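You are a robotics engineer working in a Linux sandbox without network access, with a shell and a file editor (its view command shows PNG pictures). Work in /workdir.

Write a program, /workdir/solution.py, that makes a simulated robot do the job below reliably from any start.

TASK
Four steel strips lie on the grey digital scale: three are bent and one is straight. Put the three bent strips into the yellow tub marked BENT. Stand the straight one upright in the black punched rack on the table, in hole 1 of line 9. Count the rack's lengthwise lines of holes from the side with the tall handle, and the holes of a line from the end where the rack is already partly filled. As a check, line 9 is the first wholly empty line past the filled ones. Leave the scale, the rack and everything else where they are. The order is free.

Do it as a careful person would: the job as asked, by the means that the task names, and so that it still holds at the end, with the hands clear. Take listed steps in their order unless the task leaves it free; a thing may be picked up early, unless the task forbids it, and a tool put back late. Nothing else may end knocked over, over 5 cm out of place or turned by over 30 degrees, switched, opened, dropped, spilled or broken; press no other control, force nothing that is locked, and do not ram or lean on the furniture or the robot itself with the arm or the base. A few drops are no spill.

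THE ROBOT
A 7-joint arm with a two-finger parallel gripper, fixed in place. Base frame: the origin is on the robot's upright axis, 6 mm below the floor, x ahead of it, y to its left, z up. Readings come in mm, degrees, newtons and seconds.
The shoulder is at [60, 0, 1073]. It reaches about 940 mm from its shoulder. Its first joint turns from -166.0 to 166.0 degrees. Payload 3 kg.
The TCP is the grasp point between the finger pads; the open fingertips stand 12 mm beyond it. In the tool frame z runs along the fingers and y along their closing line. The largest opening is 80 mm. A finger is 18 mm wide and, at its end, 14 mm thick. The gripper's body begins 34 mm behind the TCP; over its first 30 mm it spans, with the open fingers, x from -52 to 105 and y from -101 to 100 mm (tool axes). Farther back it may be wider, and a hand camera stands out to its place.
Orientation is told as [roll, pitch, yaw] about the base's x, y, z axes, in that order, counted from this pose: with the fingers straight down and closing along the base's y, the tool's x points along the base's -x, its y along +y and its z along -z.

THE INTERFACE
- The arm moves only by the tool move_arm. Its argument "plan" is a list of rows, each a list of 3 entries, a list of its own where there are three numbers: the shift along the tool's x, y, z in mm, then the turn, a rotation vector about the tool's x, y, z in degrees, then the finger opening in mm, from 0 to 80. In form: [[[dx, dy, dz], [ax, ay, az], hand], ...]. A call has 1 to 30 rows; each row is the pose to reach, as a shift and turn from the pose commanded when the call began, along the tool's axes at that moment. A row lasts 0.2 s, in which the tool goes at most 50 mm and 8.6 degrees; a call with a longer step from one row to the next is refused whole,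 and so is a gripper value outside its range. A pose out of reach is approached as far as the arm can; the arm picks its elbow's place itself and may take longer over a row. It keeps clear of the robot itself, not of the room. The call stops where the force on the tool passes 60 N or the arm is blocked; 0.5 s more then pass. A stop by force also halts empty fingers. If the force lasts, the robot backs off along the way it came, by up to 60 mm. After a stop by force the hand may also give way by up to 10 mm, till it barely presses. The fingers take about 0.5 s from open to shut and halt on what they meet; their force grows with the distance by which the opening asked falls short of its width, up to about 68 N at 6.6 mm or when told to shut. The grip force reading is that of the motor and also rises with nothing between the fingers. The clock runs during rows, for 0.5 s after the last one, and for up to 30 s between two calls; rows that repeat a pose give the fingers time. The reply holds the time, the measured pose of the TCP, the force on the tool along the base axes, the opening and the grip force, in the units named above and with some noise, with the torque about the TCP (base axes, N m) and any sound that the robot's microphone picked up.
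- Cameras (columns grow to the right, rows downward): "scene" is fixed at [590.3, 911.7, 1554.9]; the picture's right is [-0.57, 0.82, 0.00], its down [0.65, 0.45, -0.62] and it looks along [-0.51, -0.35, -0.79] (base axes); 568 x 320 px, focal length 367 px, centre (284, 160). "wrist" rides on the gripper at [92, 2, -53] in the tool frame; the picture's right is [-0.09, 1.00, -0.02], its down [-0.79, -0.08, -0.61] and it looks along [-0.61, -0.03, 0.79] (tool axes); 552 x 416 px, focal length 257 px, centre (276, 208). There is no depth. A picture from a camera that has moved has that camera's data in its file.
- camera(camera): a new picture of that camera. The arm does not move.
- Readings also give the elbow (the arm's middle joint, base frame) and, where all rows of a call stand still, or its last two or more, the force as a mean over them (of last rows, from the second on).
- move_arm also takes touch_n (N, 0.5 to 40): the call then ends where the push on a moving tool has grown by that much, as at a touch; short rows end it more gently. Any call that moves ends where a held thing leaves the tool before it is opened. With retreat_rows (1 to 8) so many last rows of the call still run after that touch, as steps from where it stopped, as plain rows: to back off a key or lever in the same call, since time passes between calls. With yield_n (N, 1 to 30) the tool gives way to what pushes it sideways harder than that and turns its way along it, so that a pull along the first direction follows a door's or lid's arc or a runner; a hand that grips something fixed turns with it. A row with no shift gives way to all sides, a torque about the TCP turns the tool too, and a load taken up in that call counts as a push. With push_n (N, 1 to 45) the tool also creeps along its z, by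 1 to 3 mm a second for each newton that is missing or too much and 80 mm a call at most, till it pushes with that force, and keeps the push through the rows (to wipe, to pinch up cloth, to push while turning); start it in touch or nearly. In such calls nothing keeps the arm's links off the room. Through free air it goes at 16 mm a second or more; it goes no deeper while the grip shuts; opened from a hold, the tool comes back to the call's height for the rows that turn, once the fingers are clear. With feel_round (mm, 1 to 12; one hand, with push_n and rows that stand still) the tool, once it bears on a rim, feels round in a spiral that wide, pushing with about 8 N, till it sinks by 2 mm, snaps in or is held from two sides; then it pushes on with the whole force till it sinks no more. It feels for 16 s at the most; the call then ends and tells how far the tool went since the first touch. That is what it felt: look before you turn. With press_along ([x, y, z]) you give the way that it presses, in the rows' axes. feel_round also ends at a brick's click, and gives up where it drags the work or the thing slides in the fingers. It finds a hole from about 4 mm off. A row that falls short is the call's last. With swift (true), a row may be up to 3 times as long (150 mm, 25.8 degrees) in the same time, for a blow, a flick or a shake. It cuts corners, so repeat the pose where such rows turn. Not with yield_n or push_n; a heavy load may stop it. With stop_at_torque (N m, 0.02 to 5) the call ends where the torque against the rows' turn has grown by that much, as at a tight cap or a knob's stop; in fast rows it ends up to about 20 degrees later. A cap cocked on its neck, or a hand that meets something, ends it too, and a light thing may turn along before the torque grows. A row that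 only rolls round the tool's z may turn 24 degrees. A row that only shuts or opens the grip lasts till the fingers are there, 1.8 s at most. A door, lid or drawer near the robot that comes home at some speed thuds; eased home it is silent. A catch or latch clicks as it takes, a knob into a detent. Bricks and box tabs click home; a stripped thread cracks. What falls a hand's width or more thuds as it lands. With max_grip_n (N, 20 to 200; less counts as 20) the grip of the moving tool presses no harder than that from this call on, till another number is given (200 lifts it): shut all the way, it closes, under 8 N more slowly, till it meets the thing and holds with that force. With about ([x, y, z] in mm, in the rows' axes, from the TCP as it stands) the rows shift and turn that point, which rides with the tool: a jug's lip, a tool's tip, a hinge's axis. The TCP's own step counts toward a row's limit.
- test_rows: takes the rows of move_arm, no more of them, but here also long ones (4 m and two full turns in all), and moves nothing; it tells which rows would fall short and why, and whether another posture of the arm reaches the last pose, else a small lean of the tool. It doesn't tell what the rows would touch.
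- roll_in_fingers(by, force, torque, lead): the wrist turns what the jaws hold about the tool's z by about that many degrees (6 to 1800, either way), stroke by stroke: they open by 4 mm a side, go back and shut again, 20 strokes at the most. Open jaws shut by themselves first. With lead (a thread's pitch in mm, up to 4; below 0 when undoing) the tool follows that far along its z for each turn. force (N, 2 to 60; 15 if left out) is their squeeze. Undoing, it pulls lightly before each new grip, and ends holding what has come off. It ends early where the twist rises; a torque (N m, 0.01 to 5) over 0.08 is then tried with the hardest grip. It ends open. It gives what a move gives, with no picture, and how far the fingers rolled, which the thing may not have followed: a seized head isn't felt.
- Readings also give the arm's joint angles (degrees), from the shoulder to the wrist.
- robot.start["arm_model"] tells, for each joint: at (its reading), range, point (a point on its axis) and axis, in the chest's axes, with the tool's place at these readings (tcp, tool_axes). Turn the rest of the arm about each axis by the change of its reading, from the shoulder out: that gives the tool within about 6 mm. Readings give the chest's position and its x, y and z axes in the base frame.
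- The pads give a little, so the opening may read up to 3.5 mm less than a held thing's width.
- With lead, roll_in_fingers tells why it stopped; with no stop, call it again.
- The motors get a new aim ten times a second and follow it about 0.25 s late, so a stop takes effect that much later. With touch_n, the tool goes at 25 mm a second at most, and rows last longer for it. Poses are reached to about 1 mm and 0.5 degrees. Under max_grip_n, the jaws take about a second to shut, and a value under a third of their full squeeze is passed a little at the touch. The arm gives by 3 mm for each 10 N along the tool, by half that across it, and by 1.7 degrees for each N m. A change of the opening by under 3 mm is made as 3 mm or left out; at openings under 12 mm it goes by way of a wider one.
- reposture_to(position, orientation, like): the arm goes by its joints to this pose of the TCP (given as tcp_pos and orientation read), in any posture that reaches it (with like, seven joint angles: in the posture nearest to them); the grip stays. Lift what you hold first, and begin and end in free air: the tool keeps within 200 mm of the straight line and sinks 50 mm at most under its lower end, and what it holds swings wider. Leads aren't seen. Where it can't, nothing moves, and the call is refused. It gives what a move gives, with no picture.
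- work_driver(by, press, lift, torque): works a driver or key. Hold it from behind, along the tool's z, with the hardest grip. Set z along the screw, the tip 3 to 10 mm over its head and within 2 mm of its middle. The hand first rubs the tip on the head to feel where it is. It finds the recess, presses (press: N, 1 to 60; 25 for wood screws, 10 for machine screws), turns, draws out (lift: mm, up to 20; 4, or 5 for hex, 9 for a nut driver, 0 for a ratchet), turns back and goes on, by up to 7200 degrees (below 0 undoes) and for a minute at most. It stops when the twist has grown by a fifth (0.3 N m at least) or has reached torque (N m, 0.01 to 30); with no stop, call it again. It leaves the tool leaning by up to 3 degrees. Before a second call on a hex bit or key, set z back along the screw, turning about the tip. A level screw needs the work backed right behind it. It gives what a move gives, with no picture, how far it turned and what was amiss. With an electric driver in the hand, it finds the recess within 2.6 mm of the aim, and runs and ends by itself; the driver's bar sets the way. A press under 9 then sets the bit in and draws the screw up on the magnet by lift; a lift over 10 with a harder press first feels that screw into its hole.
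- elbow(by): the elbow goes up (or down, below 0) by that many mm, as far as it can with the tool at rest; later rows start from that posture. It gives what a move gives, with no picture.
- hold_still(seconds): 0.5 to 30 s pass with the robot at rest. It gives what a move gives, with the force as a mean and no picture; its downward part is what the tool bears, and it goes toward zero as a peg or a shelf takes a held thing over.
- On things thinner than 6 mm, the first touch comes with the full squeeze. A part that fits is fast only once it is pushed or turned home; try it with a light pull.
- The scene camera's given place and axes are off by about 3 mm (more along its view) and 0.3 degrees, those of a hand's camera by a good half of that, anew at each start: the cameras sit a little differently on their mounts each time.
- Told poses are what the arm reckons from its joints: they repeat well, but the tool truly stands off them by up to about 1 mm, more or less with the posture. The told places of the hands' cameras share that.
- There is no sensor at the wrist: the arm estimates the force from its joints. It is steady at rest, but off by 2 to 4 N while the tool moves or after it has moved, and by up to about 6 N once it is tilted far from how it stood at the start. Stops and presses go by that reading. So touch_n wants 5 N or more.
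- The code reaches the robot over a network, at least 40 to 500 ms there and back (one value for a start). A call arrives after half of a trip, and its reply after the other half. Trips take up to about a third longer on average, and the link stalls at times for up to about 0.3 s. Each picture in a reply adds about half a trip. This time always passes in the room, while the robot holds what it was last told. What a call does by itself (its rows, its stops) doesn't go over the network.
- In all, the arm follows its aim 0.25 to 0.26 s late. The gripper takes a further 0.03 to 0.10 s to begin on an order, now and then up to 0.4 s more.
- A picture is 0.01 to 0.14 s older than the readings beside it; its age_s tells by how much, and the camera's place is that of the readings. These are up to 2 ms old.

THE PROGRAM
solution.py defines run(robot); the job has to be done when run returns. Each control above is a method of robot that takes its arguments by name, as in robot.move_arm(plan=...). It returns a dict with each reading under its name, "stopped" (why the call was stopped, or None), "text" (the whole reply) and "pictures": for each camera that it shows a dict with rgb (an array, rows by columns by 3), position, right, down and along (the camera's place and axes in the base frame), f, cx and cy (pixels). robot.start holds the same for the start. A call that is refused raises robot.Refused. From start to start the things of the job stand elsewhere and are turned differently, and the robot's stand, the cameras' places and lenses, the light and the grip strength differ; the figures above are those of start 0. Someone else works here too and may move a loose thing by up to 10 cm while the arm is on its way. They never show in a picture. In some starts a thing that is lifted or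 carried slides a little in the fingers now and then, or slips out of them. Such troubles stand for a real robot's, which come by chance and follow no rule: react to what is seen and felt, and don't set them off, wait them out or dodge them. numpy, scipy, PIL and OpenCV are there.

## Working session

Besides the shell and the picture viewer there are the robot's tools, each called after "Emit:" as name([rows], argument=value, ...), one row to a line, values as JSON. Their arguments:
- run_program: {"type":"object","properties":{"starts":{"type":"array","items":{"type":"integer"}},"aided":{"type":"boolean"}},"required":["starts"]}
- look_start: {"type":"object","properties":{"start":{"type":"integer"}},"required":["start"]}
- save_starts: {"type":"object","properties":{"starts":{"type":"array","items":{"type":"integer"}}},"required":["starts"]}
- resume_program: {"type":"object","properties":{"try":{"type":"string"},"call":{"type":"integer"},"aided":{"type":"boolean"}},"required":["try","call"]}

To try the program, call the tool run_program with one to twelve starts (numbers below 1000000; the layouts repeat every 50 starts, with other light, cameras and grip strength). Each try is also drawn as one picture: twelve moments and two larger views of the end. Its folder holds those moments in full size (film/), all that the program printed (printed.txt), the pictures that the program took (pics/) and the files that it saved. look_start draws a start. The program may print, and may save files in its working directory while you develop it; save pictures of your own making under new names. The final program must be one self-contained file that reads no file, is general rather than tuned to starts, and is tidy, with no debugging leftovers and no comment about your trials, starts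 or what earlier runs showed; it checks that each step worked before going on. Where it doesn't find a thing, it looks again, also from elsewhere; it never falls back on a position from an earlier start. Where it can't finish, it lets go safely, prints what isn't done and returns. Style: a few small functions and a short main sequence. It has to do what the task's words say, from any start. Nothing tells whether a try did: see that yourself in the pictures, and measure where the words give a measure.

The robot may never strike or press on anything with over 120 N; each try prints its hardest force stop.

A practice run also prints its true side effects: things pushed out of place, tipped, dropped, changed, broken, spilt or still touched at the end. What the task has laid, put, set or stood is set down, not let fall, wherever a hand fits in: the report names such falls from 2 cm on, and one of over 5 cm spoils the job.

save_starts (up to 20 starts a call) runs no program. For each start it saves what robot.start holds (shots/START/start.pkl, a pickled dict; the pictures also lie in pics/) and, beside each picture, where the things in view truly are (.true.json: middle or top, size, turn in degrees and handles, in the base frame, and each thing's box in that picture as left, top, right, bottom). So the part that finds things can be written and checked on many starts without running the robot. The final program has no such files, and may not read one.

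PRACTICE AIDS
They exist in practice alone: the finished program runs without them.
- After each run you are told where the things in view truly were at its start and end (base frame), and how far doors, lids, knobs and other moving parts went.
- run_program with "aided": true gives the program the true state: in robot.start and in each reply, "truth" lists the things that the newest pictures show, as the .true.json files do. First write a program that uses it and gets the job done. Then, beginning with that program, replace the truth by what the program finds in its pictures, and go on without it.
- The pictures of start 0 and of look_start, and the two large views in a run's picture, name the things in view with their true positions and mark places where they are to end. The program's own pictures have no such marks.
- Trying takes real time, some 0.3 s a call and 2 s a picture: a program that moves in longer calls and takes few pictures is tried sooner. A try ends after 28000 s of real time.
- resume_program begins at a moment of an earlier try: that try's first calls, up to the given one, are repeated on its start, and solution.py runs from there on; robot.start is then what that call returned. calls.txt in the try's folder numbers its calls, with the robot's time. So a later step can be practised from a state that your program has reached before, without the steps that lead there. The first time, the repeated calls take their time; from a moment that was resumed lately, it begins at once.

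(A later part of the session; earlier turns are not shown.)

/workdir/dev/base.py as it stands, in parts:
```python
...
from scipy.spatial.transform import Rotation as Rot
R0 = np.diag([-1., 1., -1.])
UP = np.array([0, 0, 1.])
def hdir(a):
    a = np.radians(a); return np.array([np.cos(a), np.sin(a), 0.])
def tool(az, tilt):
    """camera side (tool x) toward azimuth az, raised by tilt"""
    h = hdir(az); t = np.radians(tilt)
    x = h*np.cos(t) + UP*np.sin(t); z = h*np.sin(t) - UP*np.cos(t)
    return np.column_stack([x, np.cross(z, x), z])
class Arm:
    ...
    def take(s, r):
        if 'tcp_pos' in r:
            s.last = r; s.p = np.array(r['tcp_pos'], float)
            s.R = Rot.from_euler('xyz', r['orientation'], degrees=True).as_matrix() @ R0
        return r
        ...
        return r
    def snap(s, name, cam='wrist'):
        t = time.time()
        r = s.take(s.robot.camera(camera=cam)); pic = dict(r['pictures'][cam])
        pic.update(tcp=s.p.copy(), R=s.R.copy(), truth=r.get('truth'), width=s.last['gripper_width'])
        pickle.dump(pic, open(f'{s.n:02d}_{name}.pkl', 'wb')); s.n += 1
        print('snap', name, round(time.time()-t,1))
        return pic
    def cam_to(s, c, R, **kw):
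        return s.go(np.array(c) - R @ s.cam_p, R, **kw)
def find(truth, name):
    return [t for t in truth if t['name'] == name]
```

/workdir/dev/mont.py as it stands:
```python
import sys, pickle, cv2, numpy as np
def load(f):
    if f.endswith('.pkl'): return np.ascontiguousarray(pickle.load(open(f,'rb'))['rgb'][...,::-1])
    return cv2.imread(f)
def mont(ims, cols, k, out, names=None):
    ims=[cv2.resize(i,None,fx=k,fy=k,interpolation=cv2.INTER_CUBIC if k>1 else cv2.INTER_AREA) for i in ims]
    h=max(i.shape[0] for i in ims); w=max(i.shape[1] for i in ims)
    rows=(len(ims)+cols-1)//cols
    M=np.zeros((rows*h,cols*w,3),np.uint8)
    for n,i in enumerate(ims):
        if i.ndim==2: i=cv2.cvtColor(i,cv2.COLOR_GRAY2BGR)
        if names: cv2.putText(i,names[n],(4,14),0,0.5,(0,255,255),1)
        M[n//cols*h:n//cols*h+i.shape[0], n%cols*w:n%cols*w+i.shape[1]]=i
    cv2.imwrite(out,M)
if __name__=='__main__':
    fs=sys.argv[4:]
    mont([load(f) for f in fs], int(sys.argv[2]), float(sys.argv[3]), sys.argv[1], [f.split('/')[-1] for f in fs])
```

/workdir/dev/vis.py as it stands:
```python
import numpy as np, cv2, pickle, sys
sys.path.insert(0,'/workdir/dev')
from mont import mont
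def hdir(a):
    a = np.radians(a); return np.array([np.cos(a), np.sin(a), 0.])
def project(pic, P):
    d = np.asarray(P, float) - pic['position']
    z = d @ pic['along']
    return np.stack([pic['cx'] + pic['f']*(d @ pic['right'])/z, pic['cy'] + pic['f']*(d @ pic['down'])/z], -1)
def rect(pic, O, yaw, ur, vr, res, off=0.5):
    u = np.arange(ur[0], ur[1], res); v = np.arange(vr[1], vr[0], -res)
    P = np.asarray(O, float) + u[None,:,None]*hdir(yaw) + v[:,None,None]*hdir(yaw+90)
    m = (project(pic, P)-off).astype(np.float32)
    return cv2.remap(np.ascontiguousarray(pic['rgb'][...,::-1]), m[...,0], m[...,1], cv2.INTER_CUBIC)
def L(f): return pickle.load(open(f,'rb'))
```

```bash
cd /workdir && cat > dev/kin.py <<'EOF'
class Model:
    """The arm's kinematics, in the base frame."""
    def __init__(self, start):
        m = start["arm_model"]
        origin, axes = np.array(start["chest position"]), np.array(start["chest axes"]).T
        self.at = np.array(m["at"])
        self.low, self.high = np.array(m["range"]).T
        self.points = origin + np.array(m["point"] + [m["tcp"]]) @ axes.T
        self.axes = np.array(m["axis"]) @ axes.T
        self.axes /= np.linalg.norm(self.axes, axis=1, keepdims=True)
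        self.tool = axes @ np.array(m["tool_axes"]).T
    def forward(self, q):
        turns = Rot.from_rotvec(self.axes * np.radians(q - self.at)[:, None]).as_matrix()
        R, points, axes = np.eye(3), [self.points[0]], []
        for k in range(7):
            axes.append(R @ self.axes[k])
            R = R @ turns[k]
            points.append(points[-1] + R @ (self.points[k + 1] - self.points[k]))
        return np.array(points), np.array(axes), R @ self.tool
    def solve(self, p, R, q):
        """Joint angles near q for a pose, with the elbow held high; None if out of reach."""
        q = np.array(q, float)
        for k in range(60):
            points, axes, now = self.forward(q)
            miss = np.r_[(p - points[7]) / 300, Rot.from_matrix(R @ now.T).as_rotvec()]
            J = np.vstack([np.cross(axes, points[7] - points[:7]).T / 300, axes.T])
            inverse = J.T @ np.linalg.inv(J @ J.T + 1e-3 * np.eye(6))
            wish = np.clip(q, self.low + 20, self.high - 20) - q
            wish[2] -= 0.3 * q[2]
            null = np.linalg.svd(J)[2][6]
            step = np.degrees(inverse @ miss) + (k < 45) * null * (null @ wish)
            q = np.clip(q + step / max(1, np.abs(step).max() / 15), self.low + 3, self.high - 3)
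            if np.abs(step).max() < 0.1:
                break
        return q if np.linalg.norm(miss) < 0.01 else None
EOF
cat > tmp/t.py <<'EOF'
exec(open('dev/base.py').read()); exec(open('dev/kin.py').read())
np.set_printoptions(suppress=True,linewidth=200)
M=Model(pickle.load(open('shots/50/start.pkl','rb')))
P,A,R=M.forward(np.array([113.8, 74.0, -68.8, 93.0, 147.6, 55.8, 80.5])); print(P.round(0), Rot.from_matrix(R.T@tool(88,65)).magnitude())
for H,u in (((389,731,763),43),((409,610,749),40),((711,242,753),4),((335,647,758),47),((286,731,758),50)):
    H=np.array(H,float); phi=np.degrees(np.arctan2(H[1],H[0]-60))
    print(H,u,phi)
    for da,t in ((45,70),(45,75),(55,70),(55,75),(55,90),(70,70)):
        q=np.array([phi,10,0,110,0,60,50.])
        for s in np.linspace(0,1,10):
            p=H+[0,0,60+140*(1-s)]-190*hdir(u)*(1-s)
            q=M.solve(p,tool(u+da+(1-s)*80,t*s),q)
            if q is None: break
        if q is None: print(da,t,'fail at',s); continue
        P=M.forward(q)[0]-H
        print(da,t,q.round(0),[(int(p@hdir(u)),int(p@hdir(u+90)),int(p[2]+7)) for p in P[[3,5,6]]])
EOF
python3 tmp/t.py
```

```text
[[  60.    0. 1073.]
 [  60.    0. 1073.]
 [ -62.  278. 1160.]
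 [   5.  317. 1131.]
 [ 296.  552. 1014.]
 [ 296.  552. 1014.]
 [ 386.  640.  955.]
 [ 389.  731.  913.]] 0.004370045982348016
[389. 731. 763.] 43 65.76899572183586
45 70 [ 63.  55.   1.  82. 135.  33.  31.] [(-452, -203, 431), (-150, -87, 209), (-66, -66, 101)]
45 75 [ 62.  55.   1.  84. 140.  39.  26.] [(-450, -207, 430), (-154, -99, 197), (-68, -68, 92)]
55 70 [ 61.  56.   1.  81. 120.  40.  39.] [(-447, -213, 427), (-143, -108, 202), (-53, -77, 101)]
55 75 [ 60.  56.   1.  82. 124.  45.  34.] [(-444, -217, 424), (-144, -119, 191), (-55, -79, 92)]
55 90 [ 58.  60.   1.  83. 134.  62.  25.] [(-435, -228, 403), (-149, -147, 146), (-57, -81, 67)]
70 70 [ 58.  59.   1.  76. 100.  51.  47.] [(-436, -229, 409), (-120, -141, 194), (-32, -88, 101)]
[409. 610. 749.] 40 60.224782077135295
45 70 [ 55.  43.   1. 107. 139.  45.  20.] [(-393, -169, 505), (-138, -96, 215), (-66, -66, 101)]
45 75 [ 54.  44.   1. 108. 141.  51.  17.] [(-389, -173, 501), (-144, -107, 201), (-68, -68, 92)]
55 70 [ 53.  44.   1. 105. 125.  49.  26.] [(-387, -178, 499), (-128, -114, 211), (-53, -77, 101)]
55 75 [ 52.  45.   1. 106. 127.  55.  23.] [(-382, -183, 494), (-131, -126, 198), (-55, -79, 92)]
55 90 [ 49.  50.   1. 106. 132.  73.  17.] [(-367, -195, 468), (-140, -154, 151), (-57, -81, 67)]
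70 70 [ 50.  47.   1. 100. 104.  57.  34.] [(-375, -193, 485), (-103, -142, 206), (-32, -88, 101)]
[711. 242. 753.] 4 20.391902046848976
45 70 [ 14.  42.   1. 108. 134.  47.  22.] [(-398, -145, 506), (-141, -94, 214), (-66, -66, 101)]
45 75 [ 13.  43.   1. 109. 136.  53.  19.] [(-394, -150, 502), (-146, -105, 200), (-68, -68, 92)]
55 70 [ 12.  43.   1. 106. 119.  51.  28.] [(-392, -155, 500), (-129, -113, 211), (-53, -77, 101)]
55 75 [ 11.  45.   1. 107. 122.  57.  25.] [(-387, -160, 494), (-133, -125, 197), (-55, -79, 92)]
55 90 [  8.  50.   1. 106. 127.  75.  19.] [(-372, -174, 467), (-141, -153, 150), (-57, -81, 67)]
70 70 [  9.  47.   1. 101. 100.  59.  35.] [(-380, -170, 483), (-104, -142, 205), (-32, -88, 101)]
[335. 647. 758.] 47 66.97263282277642
45 70 [ 62.  42.   1. 107. 139.  44.  21.] [(-397, -168, 501), (-139, -95, 215), (-66, -66, 101)]
45 75 [ 61.  43.   1. 108. 141.  51.  18.] [(-393, -173, 497), (-145, -106, 201), (-68, -68, 92)]
55 70 [ 60.  43.   1. 106. 124.  49.  27.] [(-391, -178, 496), (-129, -114, 211), (-53, -77, 101)]
55 75 [ 59.  44.   1. 106. 126.  55.  24.] [(-387, -182, 491), (-132, -126, 198), (-55, -79, 92)]
55 90 [ 56.  49.   1. 106. 131.  73.  18.] [(-371, -194, 466), (-140, -154, 150), (-57, -81, 67)]
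70 70 [ 56.  46.   1. 101. 104.  57.  34.] [(-379, -192, 481), (-104, -142, 206), (-32, -88, 101)]
[286. 731. 758.] 50 72.82019402227007
45 70 [ 70.  50.   1.  92. 139.  37.  25.] [(-428, -197, 463), (-144, -91, 212), (-66, -66, 101)]
45 75 [ 69.  50.   1.  94. 142.  44.  21.] [(-425, -201, 460), (-149, -103, 199), (-68, -68, 92)]
55 70 [ 68.  51.   1.  91. 124.  43.  33.] [(-422, -206, 458), (-136, -111, 207), (-53, -77, 101)]
55 75 [ 67.  51.   1.  92. 127.  48.  29.] [(-419, -210, 454), (-138, -122, 195), (-55, -79, 92)]
55 90 [ 64.  56.   1.  93. 135.  66.  21.] [(-407, -221, 432), (-145, -151, 148), (-57, -81, 67)]
70 70 [ 64.  54.   1.  87. 104.  52.  41.] [(-411, -221, 442), (-113, -141, 200), (-32, -88, 101)]
```

```bash
cd /workdir && cat >> dev/vis.py <<'EOF'
from scipy.spatial.transform import Rotation as Rot
def fixed(p, x):
    q=dict(p); q['position']=p['position']+p['R']@np.array(x[:3])
    M=Rot.from_rotvec(p['R']@np.array(x[3:6]),degrees=True).as_matrix()
    for k in('right','down','along'): q[k]=M@p[k]
    return q
EOF
python3 - <<'EOF'
import sys; sys.path.insert(0,'dev')
from vis import *
D='runs/006_start50/'
ps=[fixed(L(D+f),[-1.1,-1.08,3.6,.05,.07,.11]) for f in ['00_scale_a.pkl','01_scale_b.pkl']]
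ims=[]
for p in ps:
    im=rect(p,[242,613,775],48,(-110,110),(-130,130),0.25)
    for t in ps[0]['truth']:
        if t['name'] in('bent strip','fallen strip','digital scale tare button'):
            c=np.array(t['centre'])-[242,613,763]
            q=np.array([440+4*c@hdir(48),520-4*c@hdir(138)])
            cv2.drawMarker(im,tuple(q.astype(int).tolist()),(0,0,255),0,8)
            if 'yaw' in t:
                a=np.radians(t['yaw']-48); cv2.line(im,tuple(q.astype(int).tolist()),tuple((q+60*np.array([np.cos(a),-np.sin(a)])).astype(int).tolist()),(0,255,0),1)
    cv2.rectangle(im,(100,80),(780,960),(255,0,0),1)
    ims.append(im)
mont(ims,2,1,'tmp/a.png')
EOF
```

```text
(no output)
```

View /workdir/tmp/a.png

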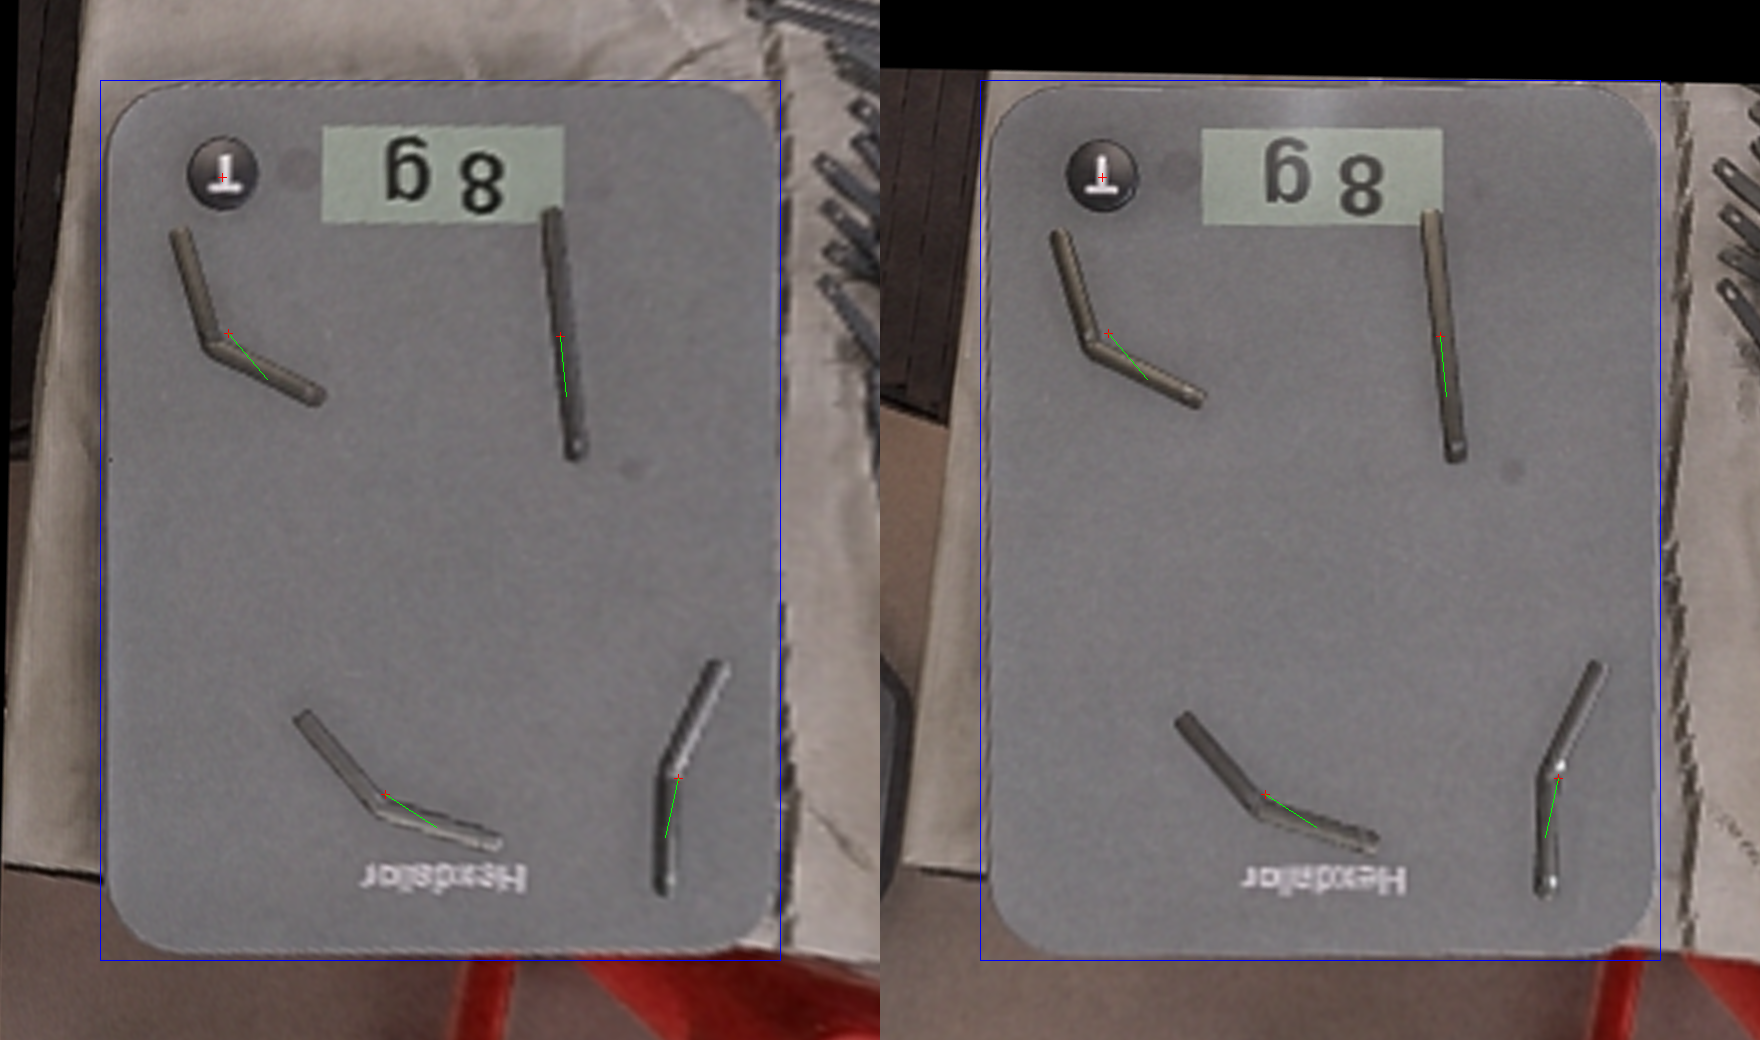

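```bash
cd /workdir && python3 - <<'EOF'
s=open('dev/base.py').read()
i=s.index("    def go("); j=s.index("    def snap(")
s=s[:i]+'''    def angles(s, R):
        az = np.degrees(np.arctan2(R[0,1], -R[1,1]))
        return (az - s.mid + 180) % 360 + s.mid - 180, np.degrees(np.arctan2(R[2,0], -R[2,2]))
    def go(s, p, R=None, hand=None, step=40, turn=7.5, settle=1, **kw):
        R = s.R if R is None else R; p = np.array(p, float)
        if hand is not None: s.hand = hand
        a0, a1 = np.array(s.angles(s.R)), np.array(s.angles(R))
        n = int(max(1, np.ceil(np.linalg.norm(p-s.p)/step), np.ceil(np.linalg.norm(a1-a0)/turn)))
        rows = []
        for k in range(1, n+1):
            Rk = tool(*(a0+(a1-a0)*k/n)) if k < n else R
            rows.append([(s.R.T@(p-s.p)*k/n).tolist(), Rot.from_matrix(s.R.T@Rk).as_rotvec(degrees=True).tolist(), float(s.hand)])
        rows += [rows[-1]]*settle
        r = s.take(s.robot.move_arm(plan=rows[:30], **kw))
        print('go', np.round(p,1), a1.round(), 'err', np.round(s.p-p,1), Rot.from_matrix(R.T@s.R).as_rotvec(degrees=True).round(1), r['stopped'], 'F', r['wrist_force'], 'w', r['gripper_width'], r['gripper_force'], 'q', np.round(r['joint angles']), 't', r['clock'])
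        if r['stopped']: print(r['text'])
        if n > 30 and not r['stopped']: return s.go(p, R, hand, step, turn, settle, **kw)
        return r
'''+s[j:]
s=s.replace("        print('snap', name, round(time.time()-t,1))\n","""        print('snap', s.n-1, name)
        for q in pic['truth'] or []:
            if 'strip' in q['name'] and q['name'] != 'steel strip' and np.linalg.norm(q['centre']-s.p) < 60: print('   ', q['name'], q['centre'], 'tool', (s.R.T@(q['centre']-s.p)).round(1), q['yaw'], q['tilt'], q['foot_top_z'])
""")
s=s.replace("R0 = np.diag","np.set_printoptions(suppress=True, linewidth=200)\nR0 = np.diag")
open('dev/base.py','w').write(s)
EOF
cat > dev/e2.py <<'EOF'
def run(robot):
    a = Arm(robot); T = robot.start['truth']
    hole = find(T, 'next free hole in row nine')[0]; tub = find(T, 'reject tub')[0]
    H = np.array(hole['top']) + [0,0,43]; u = hole['yaw']; table = H[2]-50
    B = np.array(tub['centre']); S = H - 185*hdir(u) - [0,0,32]
    phi = np.degrees(np.arctan2(S[1], S[0]-60)); a.mid = phi + 225
    pt = np.degrees(np.arctan2(B[1], B[0]-60))
    c = B - 200*hdir(pt) - 190*hdir(pt+90); c[2] = 1130
    a.cam_to(c, tool(pt+160, 0)); p = a.snap('over')
    sc = find(p['truth'], 'digital scale')[0]; S = np.array(sc['centre']) + [0,0,9]
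    U, V = hdir(u), hdir(u+90)
    a.cam_to(H + [0,0,170] - 50*U, tool(u+180, 0)); a.snap('rack1')
    a.cam_to(H + [0,0,150] - 10*U - 100*V, tool(u+260, 0)); a.snap('rack2')
    a.cam_to(H + [0,0,190] - 20*U - 10*V, tool(u+130, 25)); a.snap('rack3')
    a.go(H + [0,0,70], tool(u+55, 70)); a.snap('rack4')
    a.cam_to(S + [0,0,220], tool(u+130, 25)); a.snap('scale1')
    a.cam_to(S + [0,0,200] - 70*U, tool(u+180, 5)); a.snap('scale2')
    a.cam_to(S + [0,0,200] - 80*V, tool(u+270, 5)); T = a.snap('scale3')['truth']
    def near(az): return min((az, az+180), key=lambda x: abs((x-phi-200+180) % 360-180))
    for k, b in enumerate(find(T, 'bent strip')):
        half = np.degrees(np.arcsin((b['size'][1]-4.7)/32))
        apex = np.array(b['centre']) - (b['size'][1]/2-2.4)*hdir(b['yaw']+90); apex[2] = S[2]
        g, az = (apex, b['yaw']) if k != 1 else (apex + 14*hdir(b['yaw']+half), b['yaw']+half)
        R = tool(near(az), 0)
        a.go(g + [0,0,90], R, hand=20); a.snap('hover')
        a.go(g + [0,0,20], R); a.go(g + [0,0,20], R); a.snap('low')
        a.go(g + [0,0,4], R, step=1.5, touch_n=5)
        z = a.p.copy()
        a.go(a.p + [0,0,0.3*k], a.R, settle=2)
        a.go(a.p, a.R, hand=0, settle=2); a.snap('shut')
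        a.go(g + [0,0,75], R); a.snap('lift')
        t = B + (k-1)*25*hdir(tub['yaw']); t[2] = table; R = tool(near(tub['yaw']), 0)
        a.go(t + [0,0,93], R); a.snap('tub')
        a.go(t + [0,0,35], R); a.go(t + [0,0,22], R, step=4, touch_n=6)
        a.go(a.p, a.R, hand=20); a.go(t + [0,0,120], R); a.snap('tub2')
    a.cam_to(S + [0,0,200] - 70*U, tool(u+180, 5), hand=80); T = a.snap('scale4')['truth']
    b = find(T, 'fallen strip')[0]
    az = min((b['yaw'], b['yaw']+180), key=lambda x: abs((x-u-225+180) % 360-180))
    e = np.array(b['centre']) + 32*hdir(az); e[2] = S[2]
    R = tool(az, -20); corner = np.array([9,0,12.])
    g = e - 1*hdir(az) - R@corner
    a.go(g + [0,0,70], R, hand=20); a.snap('hover')
    a.go(g + [0,0,8], R); a.go(g + [0,0,8], R); a.snap('low')
    a.go(g + [0,0,-8], R, step=1.5, touch_n=5)
    a.go(a.p + [0,0,0.3], a.R, settle=2)
    a.go(a.p, a.R, hand=0, settle=2); a.snap('shut')
    tip = a.R.T @ (e - 64*hdir(az) + [0,0,1] - a.p); print('tip', tip); tip[1] = 0
    a.go(g + [0,0,15], R); a.snap('lift0')
    a.go(g + [0,0,80], R); a.snap('lift')
    a.go(S + [0,0,110], tool(u+130, 10)); a.snap('turn')
    R = tool(u+55, 70)
    a.go(S + [0,0,120], R); a.snap('upright')
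    a.go(H + [0,0,28] - R@tip, R); a.snap('above')
    for i in range(3): a.go(H + [0,0,4] - R@tip, R)
    a.snap('above2'); a.snap('sc', 'scene')
    for d in (6, 20, 34, 46):
        r = a.go(H + [0,0,-d] - R@tip, R, step=2, touch_n=5); print('tip at', (a.p + a.R@tip - H).round(1)); a.snap('in')
        if r['stopped']: break
    a.snap('sc', 'scene')
    a.go(a.p, a.R, hand=14, settle=2); a.snap('open')
    a.go(a.p - 15*hdir(u+55) + [0,0,10], R); a.go(H + [0,0,80], R, hand=80); a.snap('done')
    a.cam_to(H + [0,0,190] - 20*U - 10*V, tool(u+130, 25)); a.snap('done2')
    a.cam_to(H + [0,0,150] - 90*U, tool(u+180, 0)); a.snap('done3')
EOF
cat dev/base.py dev/e2.py > solution.py
```

```text
(no output)
```

Emit:
run_program(starts=[0,40,59], aided=true)

```text
start 0: the program ran to its end; ended at 144 s after 116 calls; force stops 0; side effects: none; picture: runs/007_start0/film.png
truly, at the start (base frame, mm): fallen strip middle [228.0, 666.0, 775.0], turned -36.0 degrees; next free hole in row nine top [389.0, 731.0, 763.0], turned 43.0 degrees; bent strip middle [330.0, 614.0, 775.0], turned -55.0 degrees; reject tub middle [51.0, 777.0, 781.0], turned 136.0 degrees; bent strip middle [172.0, 605.0, 775.0], turned -2.0 degrees; bent strip middle [284.0, 557.0, 775.0], turned 15.0 degrees; digital scale tare button middle [142.0, 630.0, 776.0], slid to -0.0 (shut 0.0, open 2.0); digital scale middle [242.0, 613.0, 765.0], turned -132.0 degrees
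truly, at the end (base frame, mm): fallen strip middle [390.0, 731.0, 795.0], turned 141.0 degrees; next free hole in row nine top [389.0, 731.0, 763.0], turned 43.0 degrees; reject tub middle [51.0, 777.0, 781.0], turned 136.0 degrees; steel strip middle [396.0, 752.0, 795.0], turned -104.0 degrees; steel strip middle [407.0, 760.0, 795.0], turned 11.0 degrees; steel strip middle [387.0, 754.0, 795.0], turned 11.0 degrees; steel strip middle [374.0, 746.0, 795.0], turned -47.0 degrees; steel strip middle [393.0, 762.0, 795.0], turned -169.0 degrees; steel strip middle [415.0, 770.0, 795.0], turned 77.0 degrees; steel strip middle [373.0, 755.0, 795.0], turned -103.0 degrees; steel strip middle [405.0, 772.0, 795.0], turned -169.0 degrees; steel strip middle [382.0, 766.0, 795.0], turned -47.0 degrees; steel strip middle [394.0, 774.0, 795.0], turned 11.0 degrees; steel strip middle [412.0, 779.0, 795.0], turned 77.0 degrees; steel strip middle [362.0, 758.0, 795.0], turned -102.0 degrees; steel strip middle [402.0, 782.0, 795.0], turned 133.0 degrees
truly, parts that move: digital scale tare button slides from 0 (shut) to 2 (open) mm: -0 at the start, -0 to -0 on the way, -0 at the end
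8.  70.] err [-0.3  0.3  0.2] [ 0.1  0.  -0.3] None F [-0.7, 0.6, -0.7] w 3.5 67.6 q [  34.   91.   44.   41. -134.  -31. -113.] t 130.3
tip at [ -0.1   0.3 -33.8]
snap 39 in
    fallen strip [389.0, 731.0, 805.0] tool [-19.8   0.1  21.9] -173.0 90 [773.0, 837.0]
go [391.  717.  818.9] [458.  70.] err [0.1 0.2 3.3] [-0.   0.  -0.2] stopped in row 8: the force on the tool changed by as much as was asked; the commanded pose now lies on the row's line, as far along as the tool got F [0.1, 1.2, 0.3] w 3.5 67.7 q [  37.   93.   41.   36. -132.  -33. -112.] t 132.8
clock: 132.8
tcp_pos: [391.1, 717.2, 822.2]
orientation: [0.7, 70.0, -81.3]
wrist_force: [0.1, 1.2, 0.3]
wrist_torque: [0.28, 0.16, 0.23]
gripper_width: 3.5
gripper_force: 67.7
joint angles: [36.6, 92.6, 41.4, 35.8, -132.2, -33.2, -111.7]
elbow: [279.0, 230.0, 997.0]
joints allow a turn about the tool's z of: [240.0, -100.0]
chest position: [-0.1, -0.1, 1072.9]
chest axes: [[1.0, 0.0, 0.0], [0.0, 1.0, 0.0], [0.0, 0.0, 1.0]]
stopped in row 8: the force on the tool changed by as much as was asked; the commanded pose now lies on the row's line, as far along as the tool got
tip at [  0.4   0.2 -42.7]
snap 40 in
    fallen strip [390.0, 731.0, 796.0] tool [-19.9   0.7  21.9] -176.0 90 [763.0, 828.0]
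snap 41 sc
    fallen strip [390.0, 731.0, 796.0] tool [-19.9   0.7  21.9] -176.0 90 [763.0, 828.0]
go [391.1 717.2 822.2] [458.  70.] err [ 0.1 -0.1  0. ] [0. 0. 0.] None F [0.0, 1.5, 0.0] w 13.5 0.0 q [  37.   93.   41.   36. -132.  -33. -112.] t 134.3
snap 42 open
    fallen strip [390.0, 731.0, 795.0] tool [-20.8   0.6  22.4] 141.0 90 [763.0, 827.0]
go [393.3 702.2 832.2] [458.  70.] err [ 0.2 -0.1 -0.1] [-0.   0.  -0.3] None F [0.2, 1.3, 0.0] w 13.5 0.1 q [  27.   89.   49.   52. -135.  -27. -118.] t 135.6
go [389. 731. 886.] [458.  70.] err [-0.2  0.   0.3] [ 0.1 -0.1  0.2] None F [-0.6, 1.4, -1.8] w 80.0 0.0 q [  36.   83.   39.   42. -131.  -32. -106.] t 137.0
snap 43 done
go [441.1 701.3 908.6] [173.  25.] err [-30.1  16.4 -13.1] [ 101.3    4.8 -130.1] None F [1.3, -0.1, 1.4] w 80.0 0.2 q [  60.   88.   75.   29. -124.  102.  -73.] t 141.7
go [441.1 701.3 908.6] [173.  25.] err [-29.7  16.3 -13. ] [ 101.2    4.8 -130.2] None F [1.9, 0.1, 1.4] w 80.0 0.1 q [  60.   88.   75.   29. -124.  102.  -73.] t 142.7
snap 44 done2
go [391.3 731.2 902.4] [223.   0.] err [ 20.3 -14.6  -5.3] [  50.1   32.1 -105.5] None F [1.7, -0.8, 0.8] w 80.0 0.1 q [  60.   89.   78.   27. -127.  102.  -73.] t 144.0
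snap 45 done3

start 40: the program ran to its end; ended at 222 s after 145 calls; force stops 0; side effects: none; picture: runs/007_start40/film.png
truly, at the start (base frame, mm): fallen strip middle [294.0, 503.0, 770.0], turned 143.0 degrees; next free hole in row nine top [335.0, 647.0, 758.0], turned 47.0 degrees; bent strip middle [207.0, 410.0, 770.0], turned -38.0 degrees; reject tub middle [45.0, 659.0, 776.0], turned 35.0 degrees; bent strip middle [230.0, 439.0, 770.0], turned 130.0 degrees; bent strip middle [257.0, 468.0, 770.0], turned -70.0 degrees; digital scale tare button middle [81.0, 539.0, 770.0], slid to -0.0 (shut 0.0, open 2.0); digital scale middle [181.0, 517.0, 760.0], turned -135.0 degrees
truly, at the end (base frame, mm): fallen strip middle [294.0, 641.0, 752.0], turned -49.0 degrees; next free hole in row nine top [337.0, 648.0, 758.0], turned 47.0 degrees; steel strip middle [322.0, 662.0, 790.0], turned -42.0 degrees; steel strip middle [333.0, 671.0, 790.0], turned 16.0 degrees; steel strip middle [343.0, 670.0, 790.0], turned -102.0 degrees; steel strip middle [320.0, 671.0, 790.0], turned -99.0 degrees; steel strip middle [339.0, 680.0, 790.0], turned -164.0 degrees; steel strip middle [308.0, 673.0, 790.0], turned -98.0 degrees; steel strip middle [328.0, 683.0, 790.0], turned -43.0 degrees; steel strip middle [353.0, 679.0, 790.0], turned 16.0 degrees; steel strip middle [316.0, 685.0, 790.0], turned 137.0 degrees; steel strip middle [339.0, 692.0, 790.0], turned 16.0 degrees; steel strip middle [350.0, 690.0, 790.0], turned -164.0 degrees; steel strip middle [305.0, 687.0, 790.0], turned 137.0 degrees; steel strip middle [325.0, 694.0, 790.0], turned 138.0 degrees; steel strip middle [361.0, 689.0, 790.0], turned 80.0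 degrees
truly, parts that move: digital scale tare button slides from 0 (shut) to 2 (open) mm: -0 at the start, -0 to -0 on the way, -0 at the end
140. -163.   46.  -84.] t 186.7
go [336.9 638.  853.7] [462.  70.] err [-80.6 -59.4  25.5] [-17.1  -4.4   7. ] None F [0.6, 1.6, -0.4] w 3.8 57.0 q [ -15.   92.   73.  126. -164.   30. -109.] t 193.5
go [336.9 638.  853.7] [462.  70.] err [-33.3 -25.1  10.9] [-7.1 -2.1  2.6] None F [-0.8, 0.5, -0.5] w 3.8 56.5 q [  -6.   90.   70.  105. -159.    6. -114.] t 200.3
go [336.9 638.  853.7] [462.  70.] err [-17.3 -12.8   5.1] [-3.  -1.1  1.3] stopped in row 13: the force on the tool changed by as much as was asked; the commanded pose now lies on the row's line, as far along as the tool got F [-0.1, -0.2, -0.5] w 3.8 56.9 q [  -1.   90.   67.   97. -149.   -3. -125.] t 203.8
clock: 203.8
tcp_pos: [319.6, 625.2, 858.8]
orientation: [-0.5, 68.9, -81.7]
wrist_force: [-0.1, -0.2, -0.5]
wrist_torque: [-0.08, 0.28, -0.05]
gripper_width: 3.8
gripper_force: 56.9
joint angles: [-1.3, 90.1, 66.8, 96.6, -148.8, -3.2, -125.0]
elbow: [378.0, 69.0, 1040.0]
joints allow a turn about the tool's z of: [270.0, -100.0]
chest position: [0.1, -0.0, 1073.0]
chest axes: [[1.0, 0.0, 0.0], [0.0, 1.0, 0.0], [0.0, 0.0, 1.0]]
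stopped in row 13: the force on the tool changed by as much as was asked; the commanded pose now lies on the row's line, as far along as the tool got
tip at [-16.8 -13.8  -1.1]
snap 37 in
    fallen strip [319.0, 634.0, 832.0] tool [-21.8   0.8  17.8] -97.0 89 [800.0, 864.0]
snap 38 sc
    fallen strip [319.0, 634.0, 832.0] tool [-21.8   0.8  17.8] -96.0 89 [800.0, 864.0]
go [319.6 625.2 858.8] [459.  69.] err [ 0.  -0.1 -0.1] [0.  0.4 0.1] None F [-0.3, 1.0, 0.1] w 13.8 0.1 q [  -2.   91.   67.   96. -149.   -3. -125.] t 206.3
snap 39 open
go [322.7 610.4 868.7] [462.  70.] err [0.1 0.3 0.4] [-0.1 -0.2 -0.2] None F [0.2, 0.5, 0.0] w 13.8 0.1 q [  -2.   87.   65.   97. -148.   -8. -125.] t 208.1
go [335. 647. 881.] [462.  70.] err [-0.7  0.2  0. ] [ 0.1 -0.1 -0.2] None F [0.5, -0.4, 0.1] w 80.0 0.0 q [   6.   84.   63.   87. -144.  -13. -123.] t 209.5
snap 40 done
go [382.7 620.8 909.2] [177.  25.] err [-20.3  10.3 -11.3] [ 68.1  11.2 -99.9] None F [0.3, 0.6, 0.5] w 80.0 0.0 q [  58.   86.   84.   29. -109.  126.  -40.] t 215.6
go [382.7 620.8 909.2] [177.  25.] err [-20.    9.8 -11.3] [ 67.9  11.2 -99.5] None F [0.1, 0.8, 0.5] w 80.0 0.0 q [  60.   87.   83.   25. -110.  126.  -42.] t 216.6
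snap 41 done2
go [332.1 641.1 899.8] [227.   0.] err [0.4 0.1 0.2] [-0.1  0.  -0. ] None F [1.8, 0.6, 0.4] w 80.0 0.0 q [ 16.  94.  98.  86. -94.  97.  54.] t 220.8
snap 42 done3

start 59: the program ran to its end; ended at 146 s after 110 calls; force stops 0; side effects: bent was dropped, not set down; bent strip was let fall 7 cm into its place; picture: runs/007_start59/film.png
truly, at the start (base frame, mm): fallen strip middle [192.0, 616.0, 770.0], turned -31.0 degrees; next free hole in row nine top [286.0, 731.0, 758.0], turned 50.0 degrees; bent strip middle [202.0, 644.0, 770.0], turned -29.0 degrees; reject tub middle [-4.0, 722.0, 776.0], turned 43.0 degrees; bent strip middle [111.0, 642.0, 770.0], turned -48.0 degrees; bent strip middle [202.0, 523.0, 770.0], turned 179.0 degrees; digital scale middle [152.0, 597.0, 760.0], turned -129.0 degrees; steel strip middle [202.0, 698.0, 752.0], turned 151.0 degrees; steel strip middle [197.0, 703.0, 754.0], turned 154.0 degrees
truly, at the end (base frame, mm): fallen strip middle [277.0, 670.0, 752.0], turned 126.0 degrees; next free hole in row nine top [286.0, 731.0, 758.0], turned 50.0 degrees; bent strip middle [202.0, 644.0, 770.0], turned -29.0 degrees; reject tub middle [-12.0, 743.0, 776.0], turned 18.0 degrees; bent strip middle [52.0, 695.0, 752.0], turned -123.0 degrees; bent strip middle [16.0, 738.0, 756.0], turned 42.0 degrees; steel strip middle [291.0, 754.0, 790.0], turned -98.0 degrees; steel strip middle [301.0, 763.0, 790.0], turned 18.0 degrees; steel strip middle [308.0, 773.0, 790.0], turned 83.0 degrees; steel strip middle [298.0, 774.0, 790.0], turned -162.0 degrees; steel strip middle [304.0, 781.0, 790.0], turned 84.0 degrees; steel strip middle [314.0, 793.0, 790.0], turned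 -162.0 degrees; steel strip middle [319.0, 802.0, 790.0], turned 18.0 degrees; steel strip middle [310.0, 803.0, 790.0], turned -40.0 degrees; steel strip middle [318.0, 813.0, 790.0], turned 140.0 degrees; steel strip middle [342.0, 841.0, 790.0], turned 83.0 degrees
truly, parts that move: digital scale tare button slides from 0 (shut) to 2 (open) mm: -0 at the start, -0 to -0 on the way, -0 at the end
[289.5 717.9 864. ] [465.  70.] err [0.5 1.1 1.2] [-0.   0.1 -0.3] None F [0.3, 2.2, 2.4] w 3.8 52.1 q [  23.   86.   58.   70. -140.  -18. -121.] t 130.5
snap 35 above2
    fallen strip [287.0, 734.0, 839.0] tool [-19.4   0.9  23.3] -82.0 92 [807.0, 871.0]
snap 36 sc
    fallen strip [287.0, 734.0, 839.0] tool [-19.4   0.9  23.3] -81.0 92 [807.0, 871.0]
go [289.5 717.9 854. ] [465.  70.] err [0.6 0.  5.8] [-0.   0.2 -0.2] stopped in row 6: the force on the tool changed by as much as was asked; the commanded pose now lies on the row's line, as far along as the tool got F [0.2, 2.9, 4.1] w 3.8 52.3 q [  23.   87.   58.   70. -140.  -17. -122.] t 132.9
clock: 132.9
tcp_pos: [290.1, 717.9, 859.8]
orientation: [0.7, 70.2, -74.3]
wrist_force: [0.2, 2.9, 4.1]
wrist_torque: [-0.14, -0.09, 0.3]
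gripper_width: 3.8
gripper_force: 52.3
joint angles: [22.8, 86.6, 58.4, 70.2, -139.8, -17.4, -122.0]
elbow: [326.0, 187.9, 1048.0]
joints allow a turn about the tool's z of: [270.0, -100.0]
chest position: [0.0, 0.1, 1073.0]
chest axes: [[1.0, 0.0, 0.0], [0.0, 1.0, 0.0], [0.0, 0.0, 1.0]]
stopped in row 6: the force on the tool changed by as much as was asked; the commanded pose now lies on the row's line, as far along as the tool got
tip at [ 0.8  0.3 -0.1]
snap 37 in
    fallen strip [287.0, 733.0, 833.0] tool [-20.    0.8  23.6] -83.0 92 [801.0, 865.0]
snap 38 sc
    fallen strip [287.0, 733.0, 833.0] tool [-20.    0.8  23.6] -83.0 92 [801.0, 865.0]
go [290.1 717.9 859.8] [465.  70.] err [-0.1  0.  -0.1] [ 0.  -0.1 -0. ] None F [0.1, 2.9, 3.4] w 13.7 0.0 q [  23.   87.   58.   70. -140.  -17. -122.] t 134.8
snap 39 open
go [293.9 703.4 869.7] [465.  70.] err [-0.3  0.4 -0.3] [ 0.1 -0.3  0.2] None F [0.3, 2.6, 2.5] w 13.7 0.1 q [  20.   84.   59.   75. -140.  -16. -122.] t 136.1
go [286. 731. 881.] [465.  70.] err [ 0.9 -0.1  0.3] [ 0.1  0.1 -0.2] None F [0.8, 2.5, 3.4] w 79.6 0.1 q [  26.   83.   56.   68. -137.  -19. -119.] t 137.3
snap 40 done
go [340.  715.  906.2] [180.  25.] err [-28.4   7.8 -12.8] [  91.9    7.7 -122.2] None F [1.0, 3.2, 2.7] w 79.6 0.1 q [  68.   88.   79.   26. -123.  111.  -66.] t 142.5
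go [340.  715.  906.2] [180.  25.] err [-28.2   7.1 -11.6] [  91.6    7.6 -122. ] None F [0.0, 1.7, 2.8] w 79.6 0.1 q [  68.   90.   84.   26. -128.  112.  -66.] t 143.8
snap 41 done2
go [281.3 734.3 899.2] [230.   0.] err [ 30.1 -12.5  -4.9] [ 43.1  34.7 -94.8] None F [-0.7, 1.4, 3.2] w 79.6 0.2 q [  68.   90.   85.   27. -129.  112.  -65.] t 145.3
snap 42 done3
```

```bash
cd /workdir; ls runs
```

```text
005_start50
006_start50
007_start0
007_start40
007_start59
```

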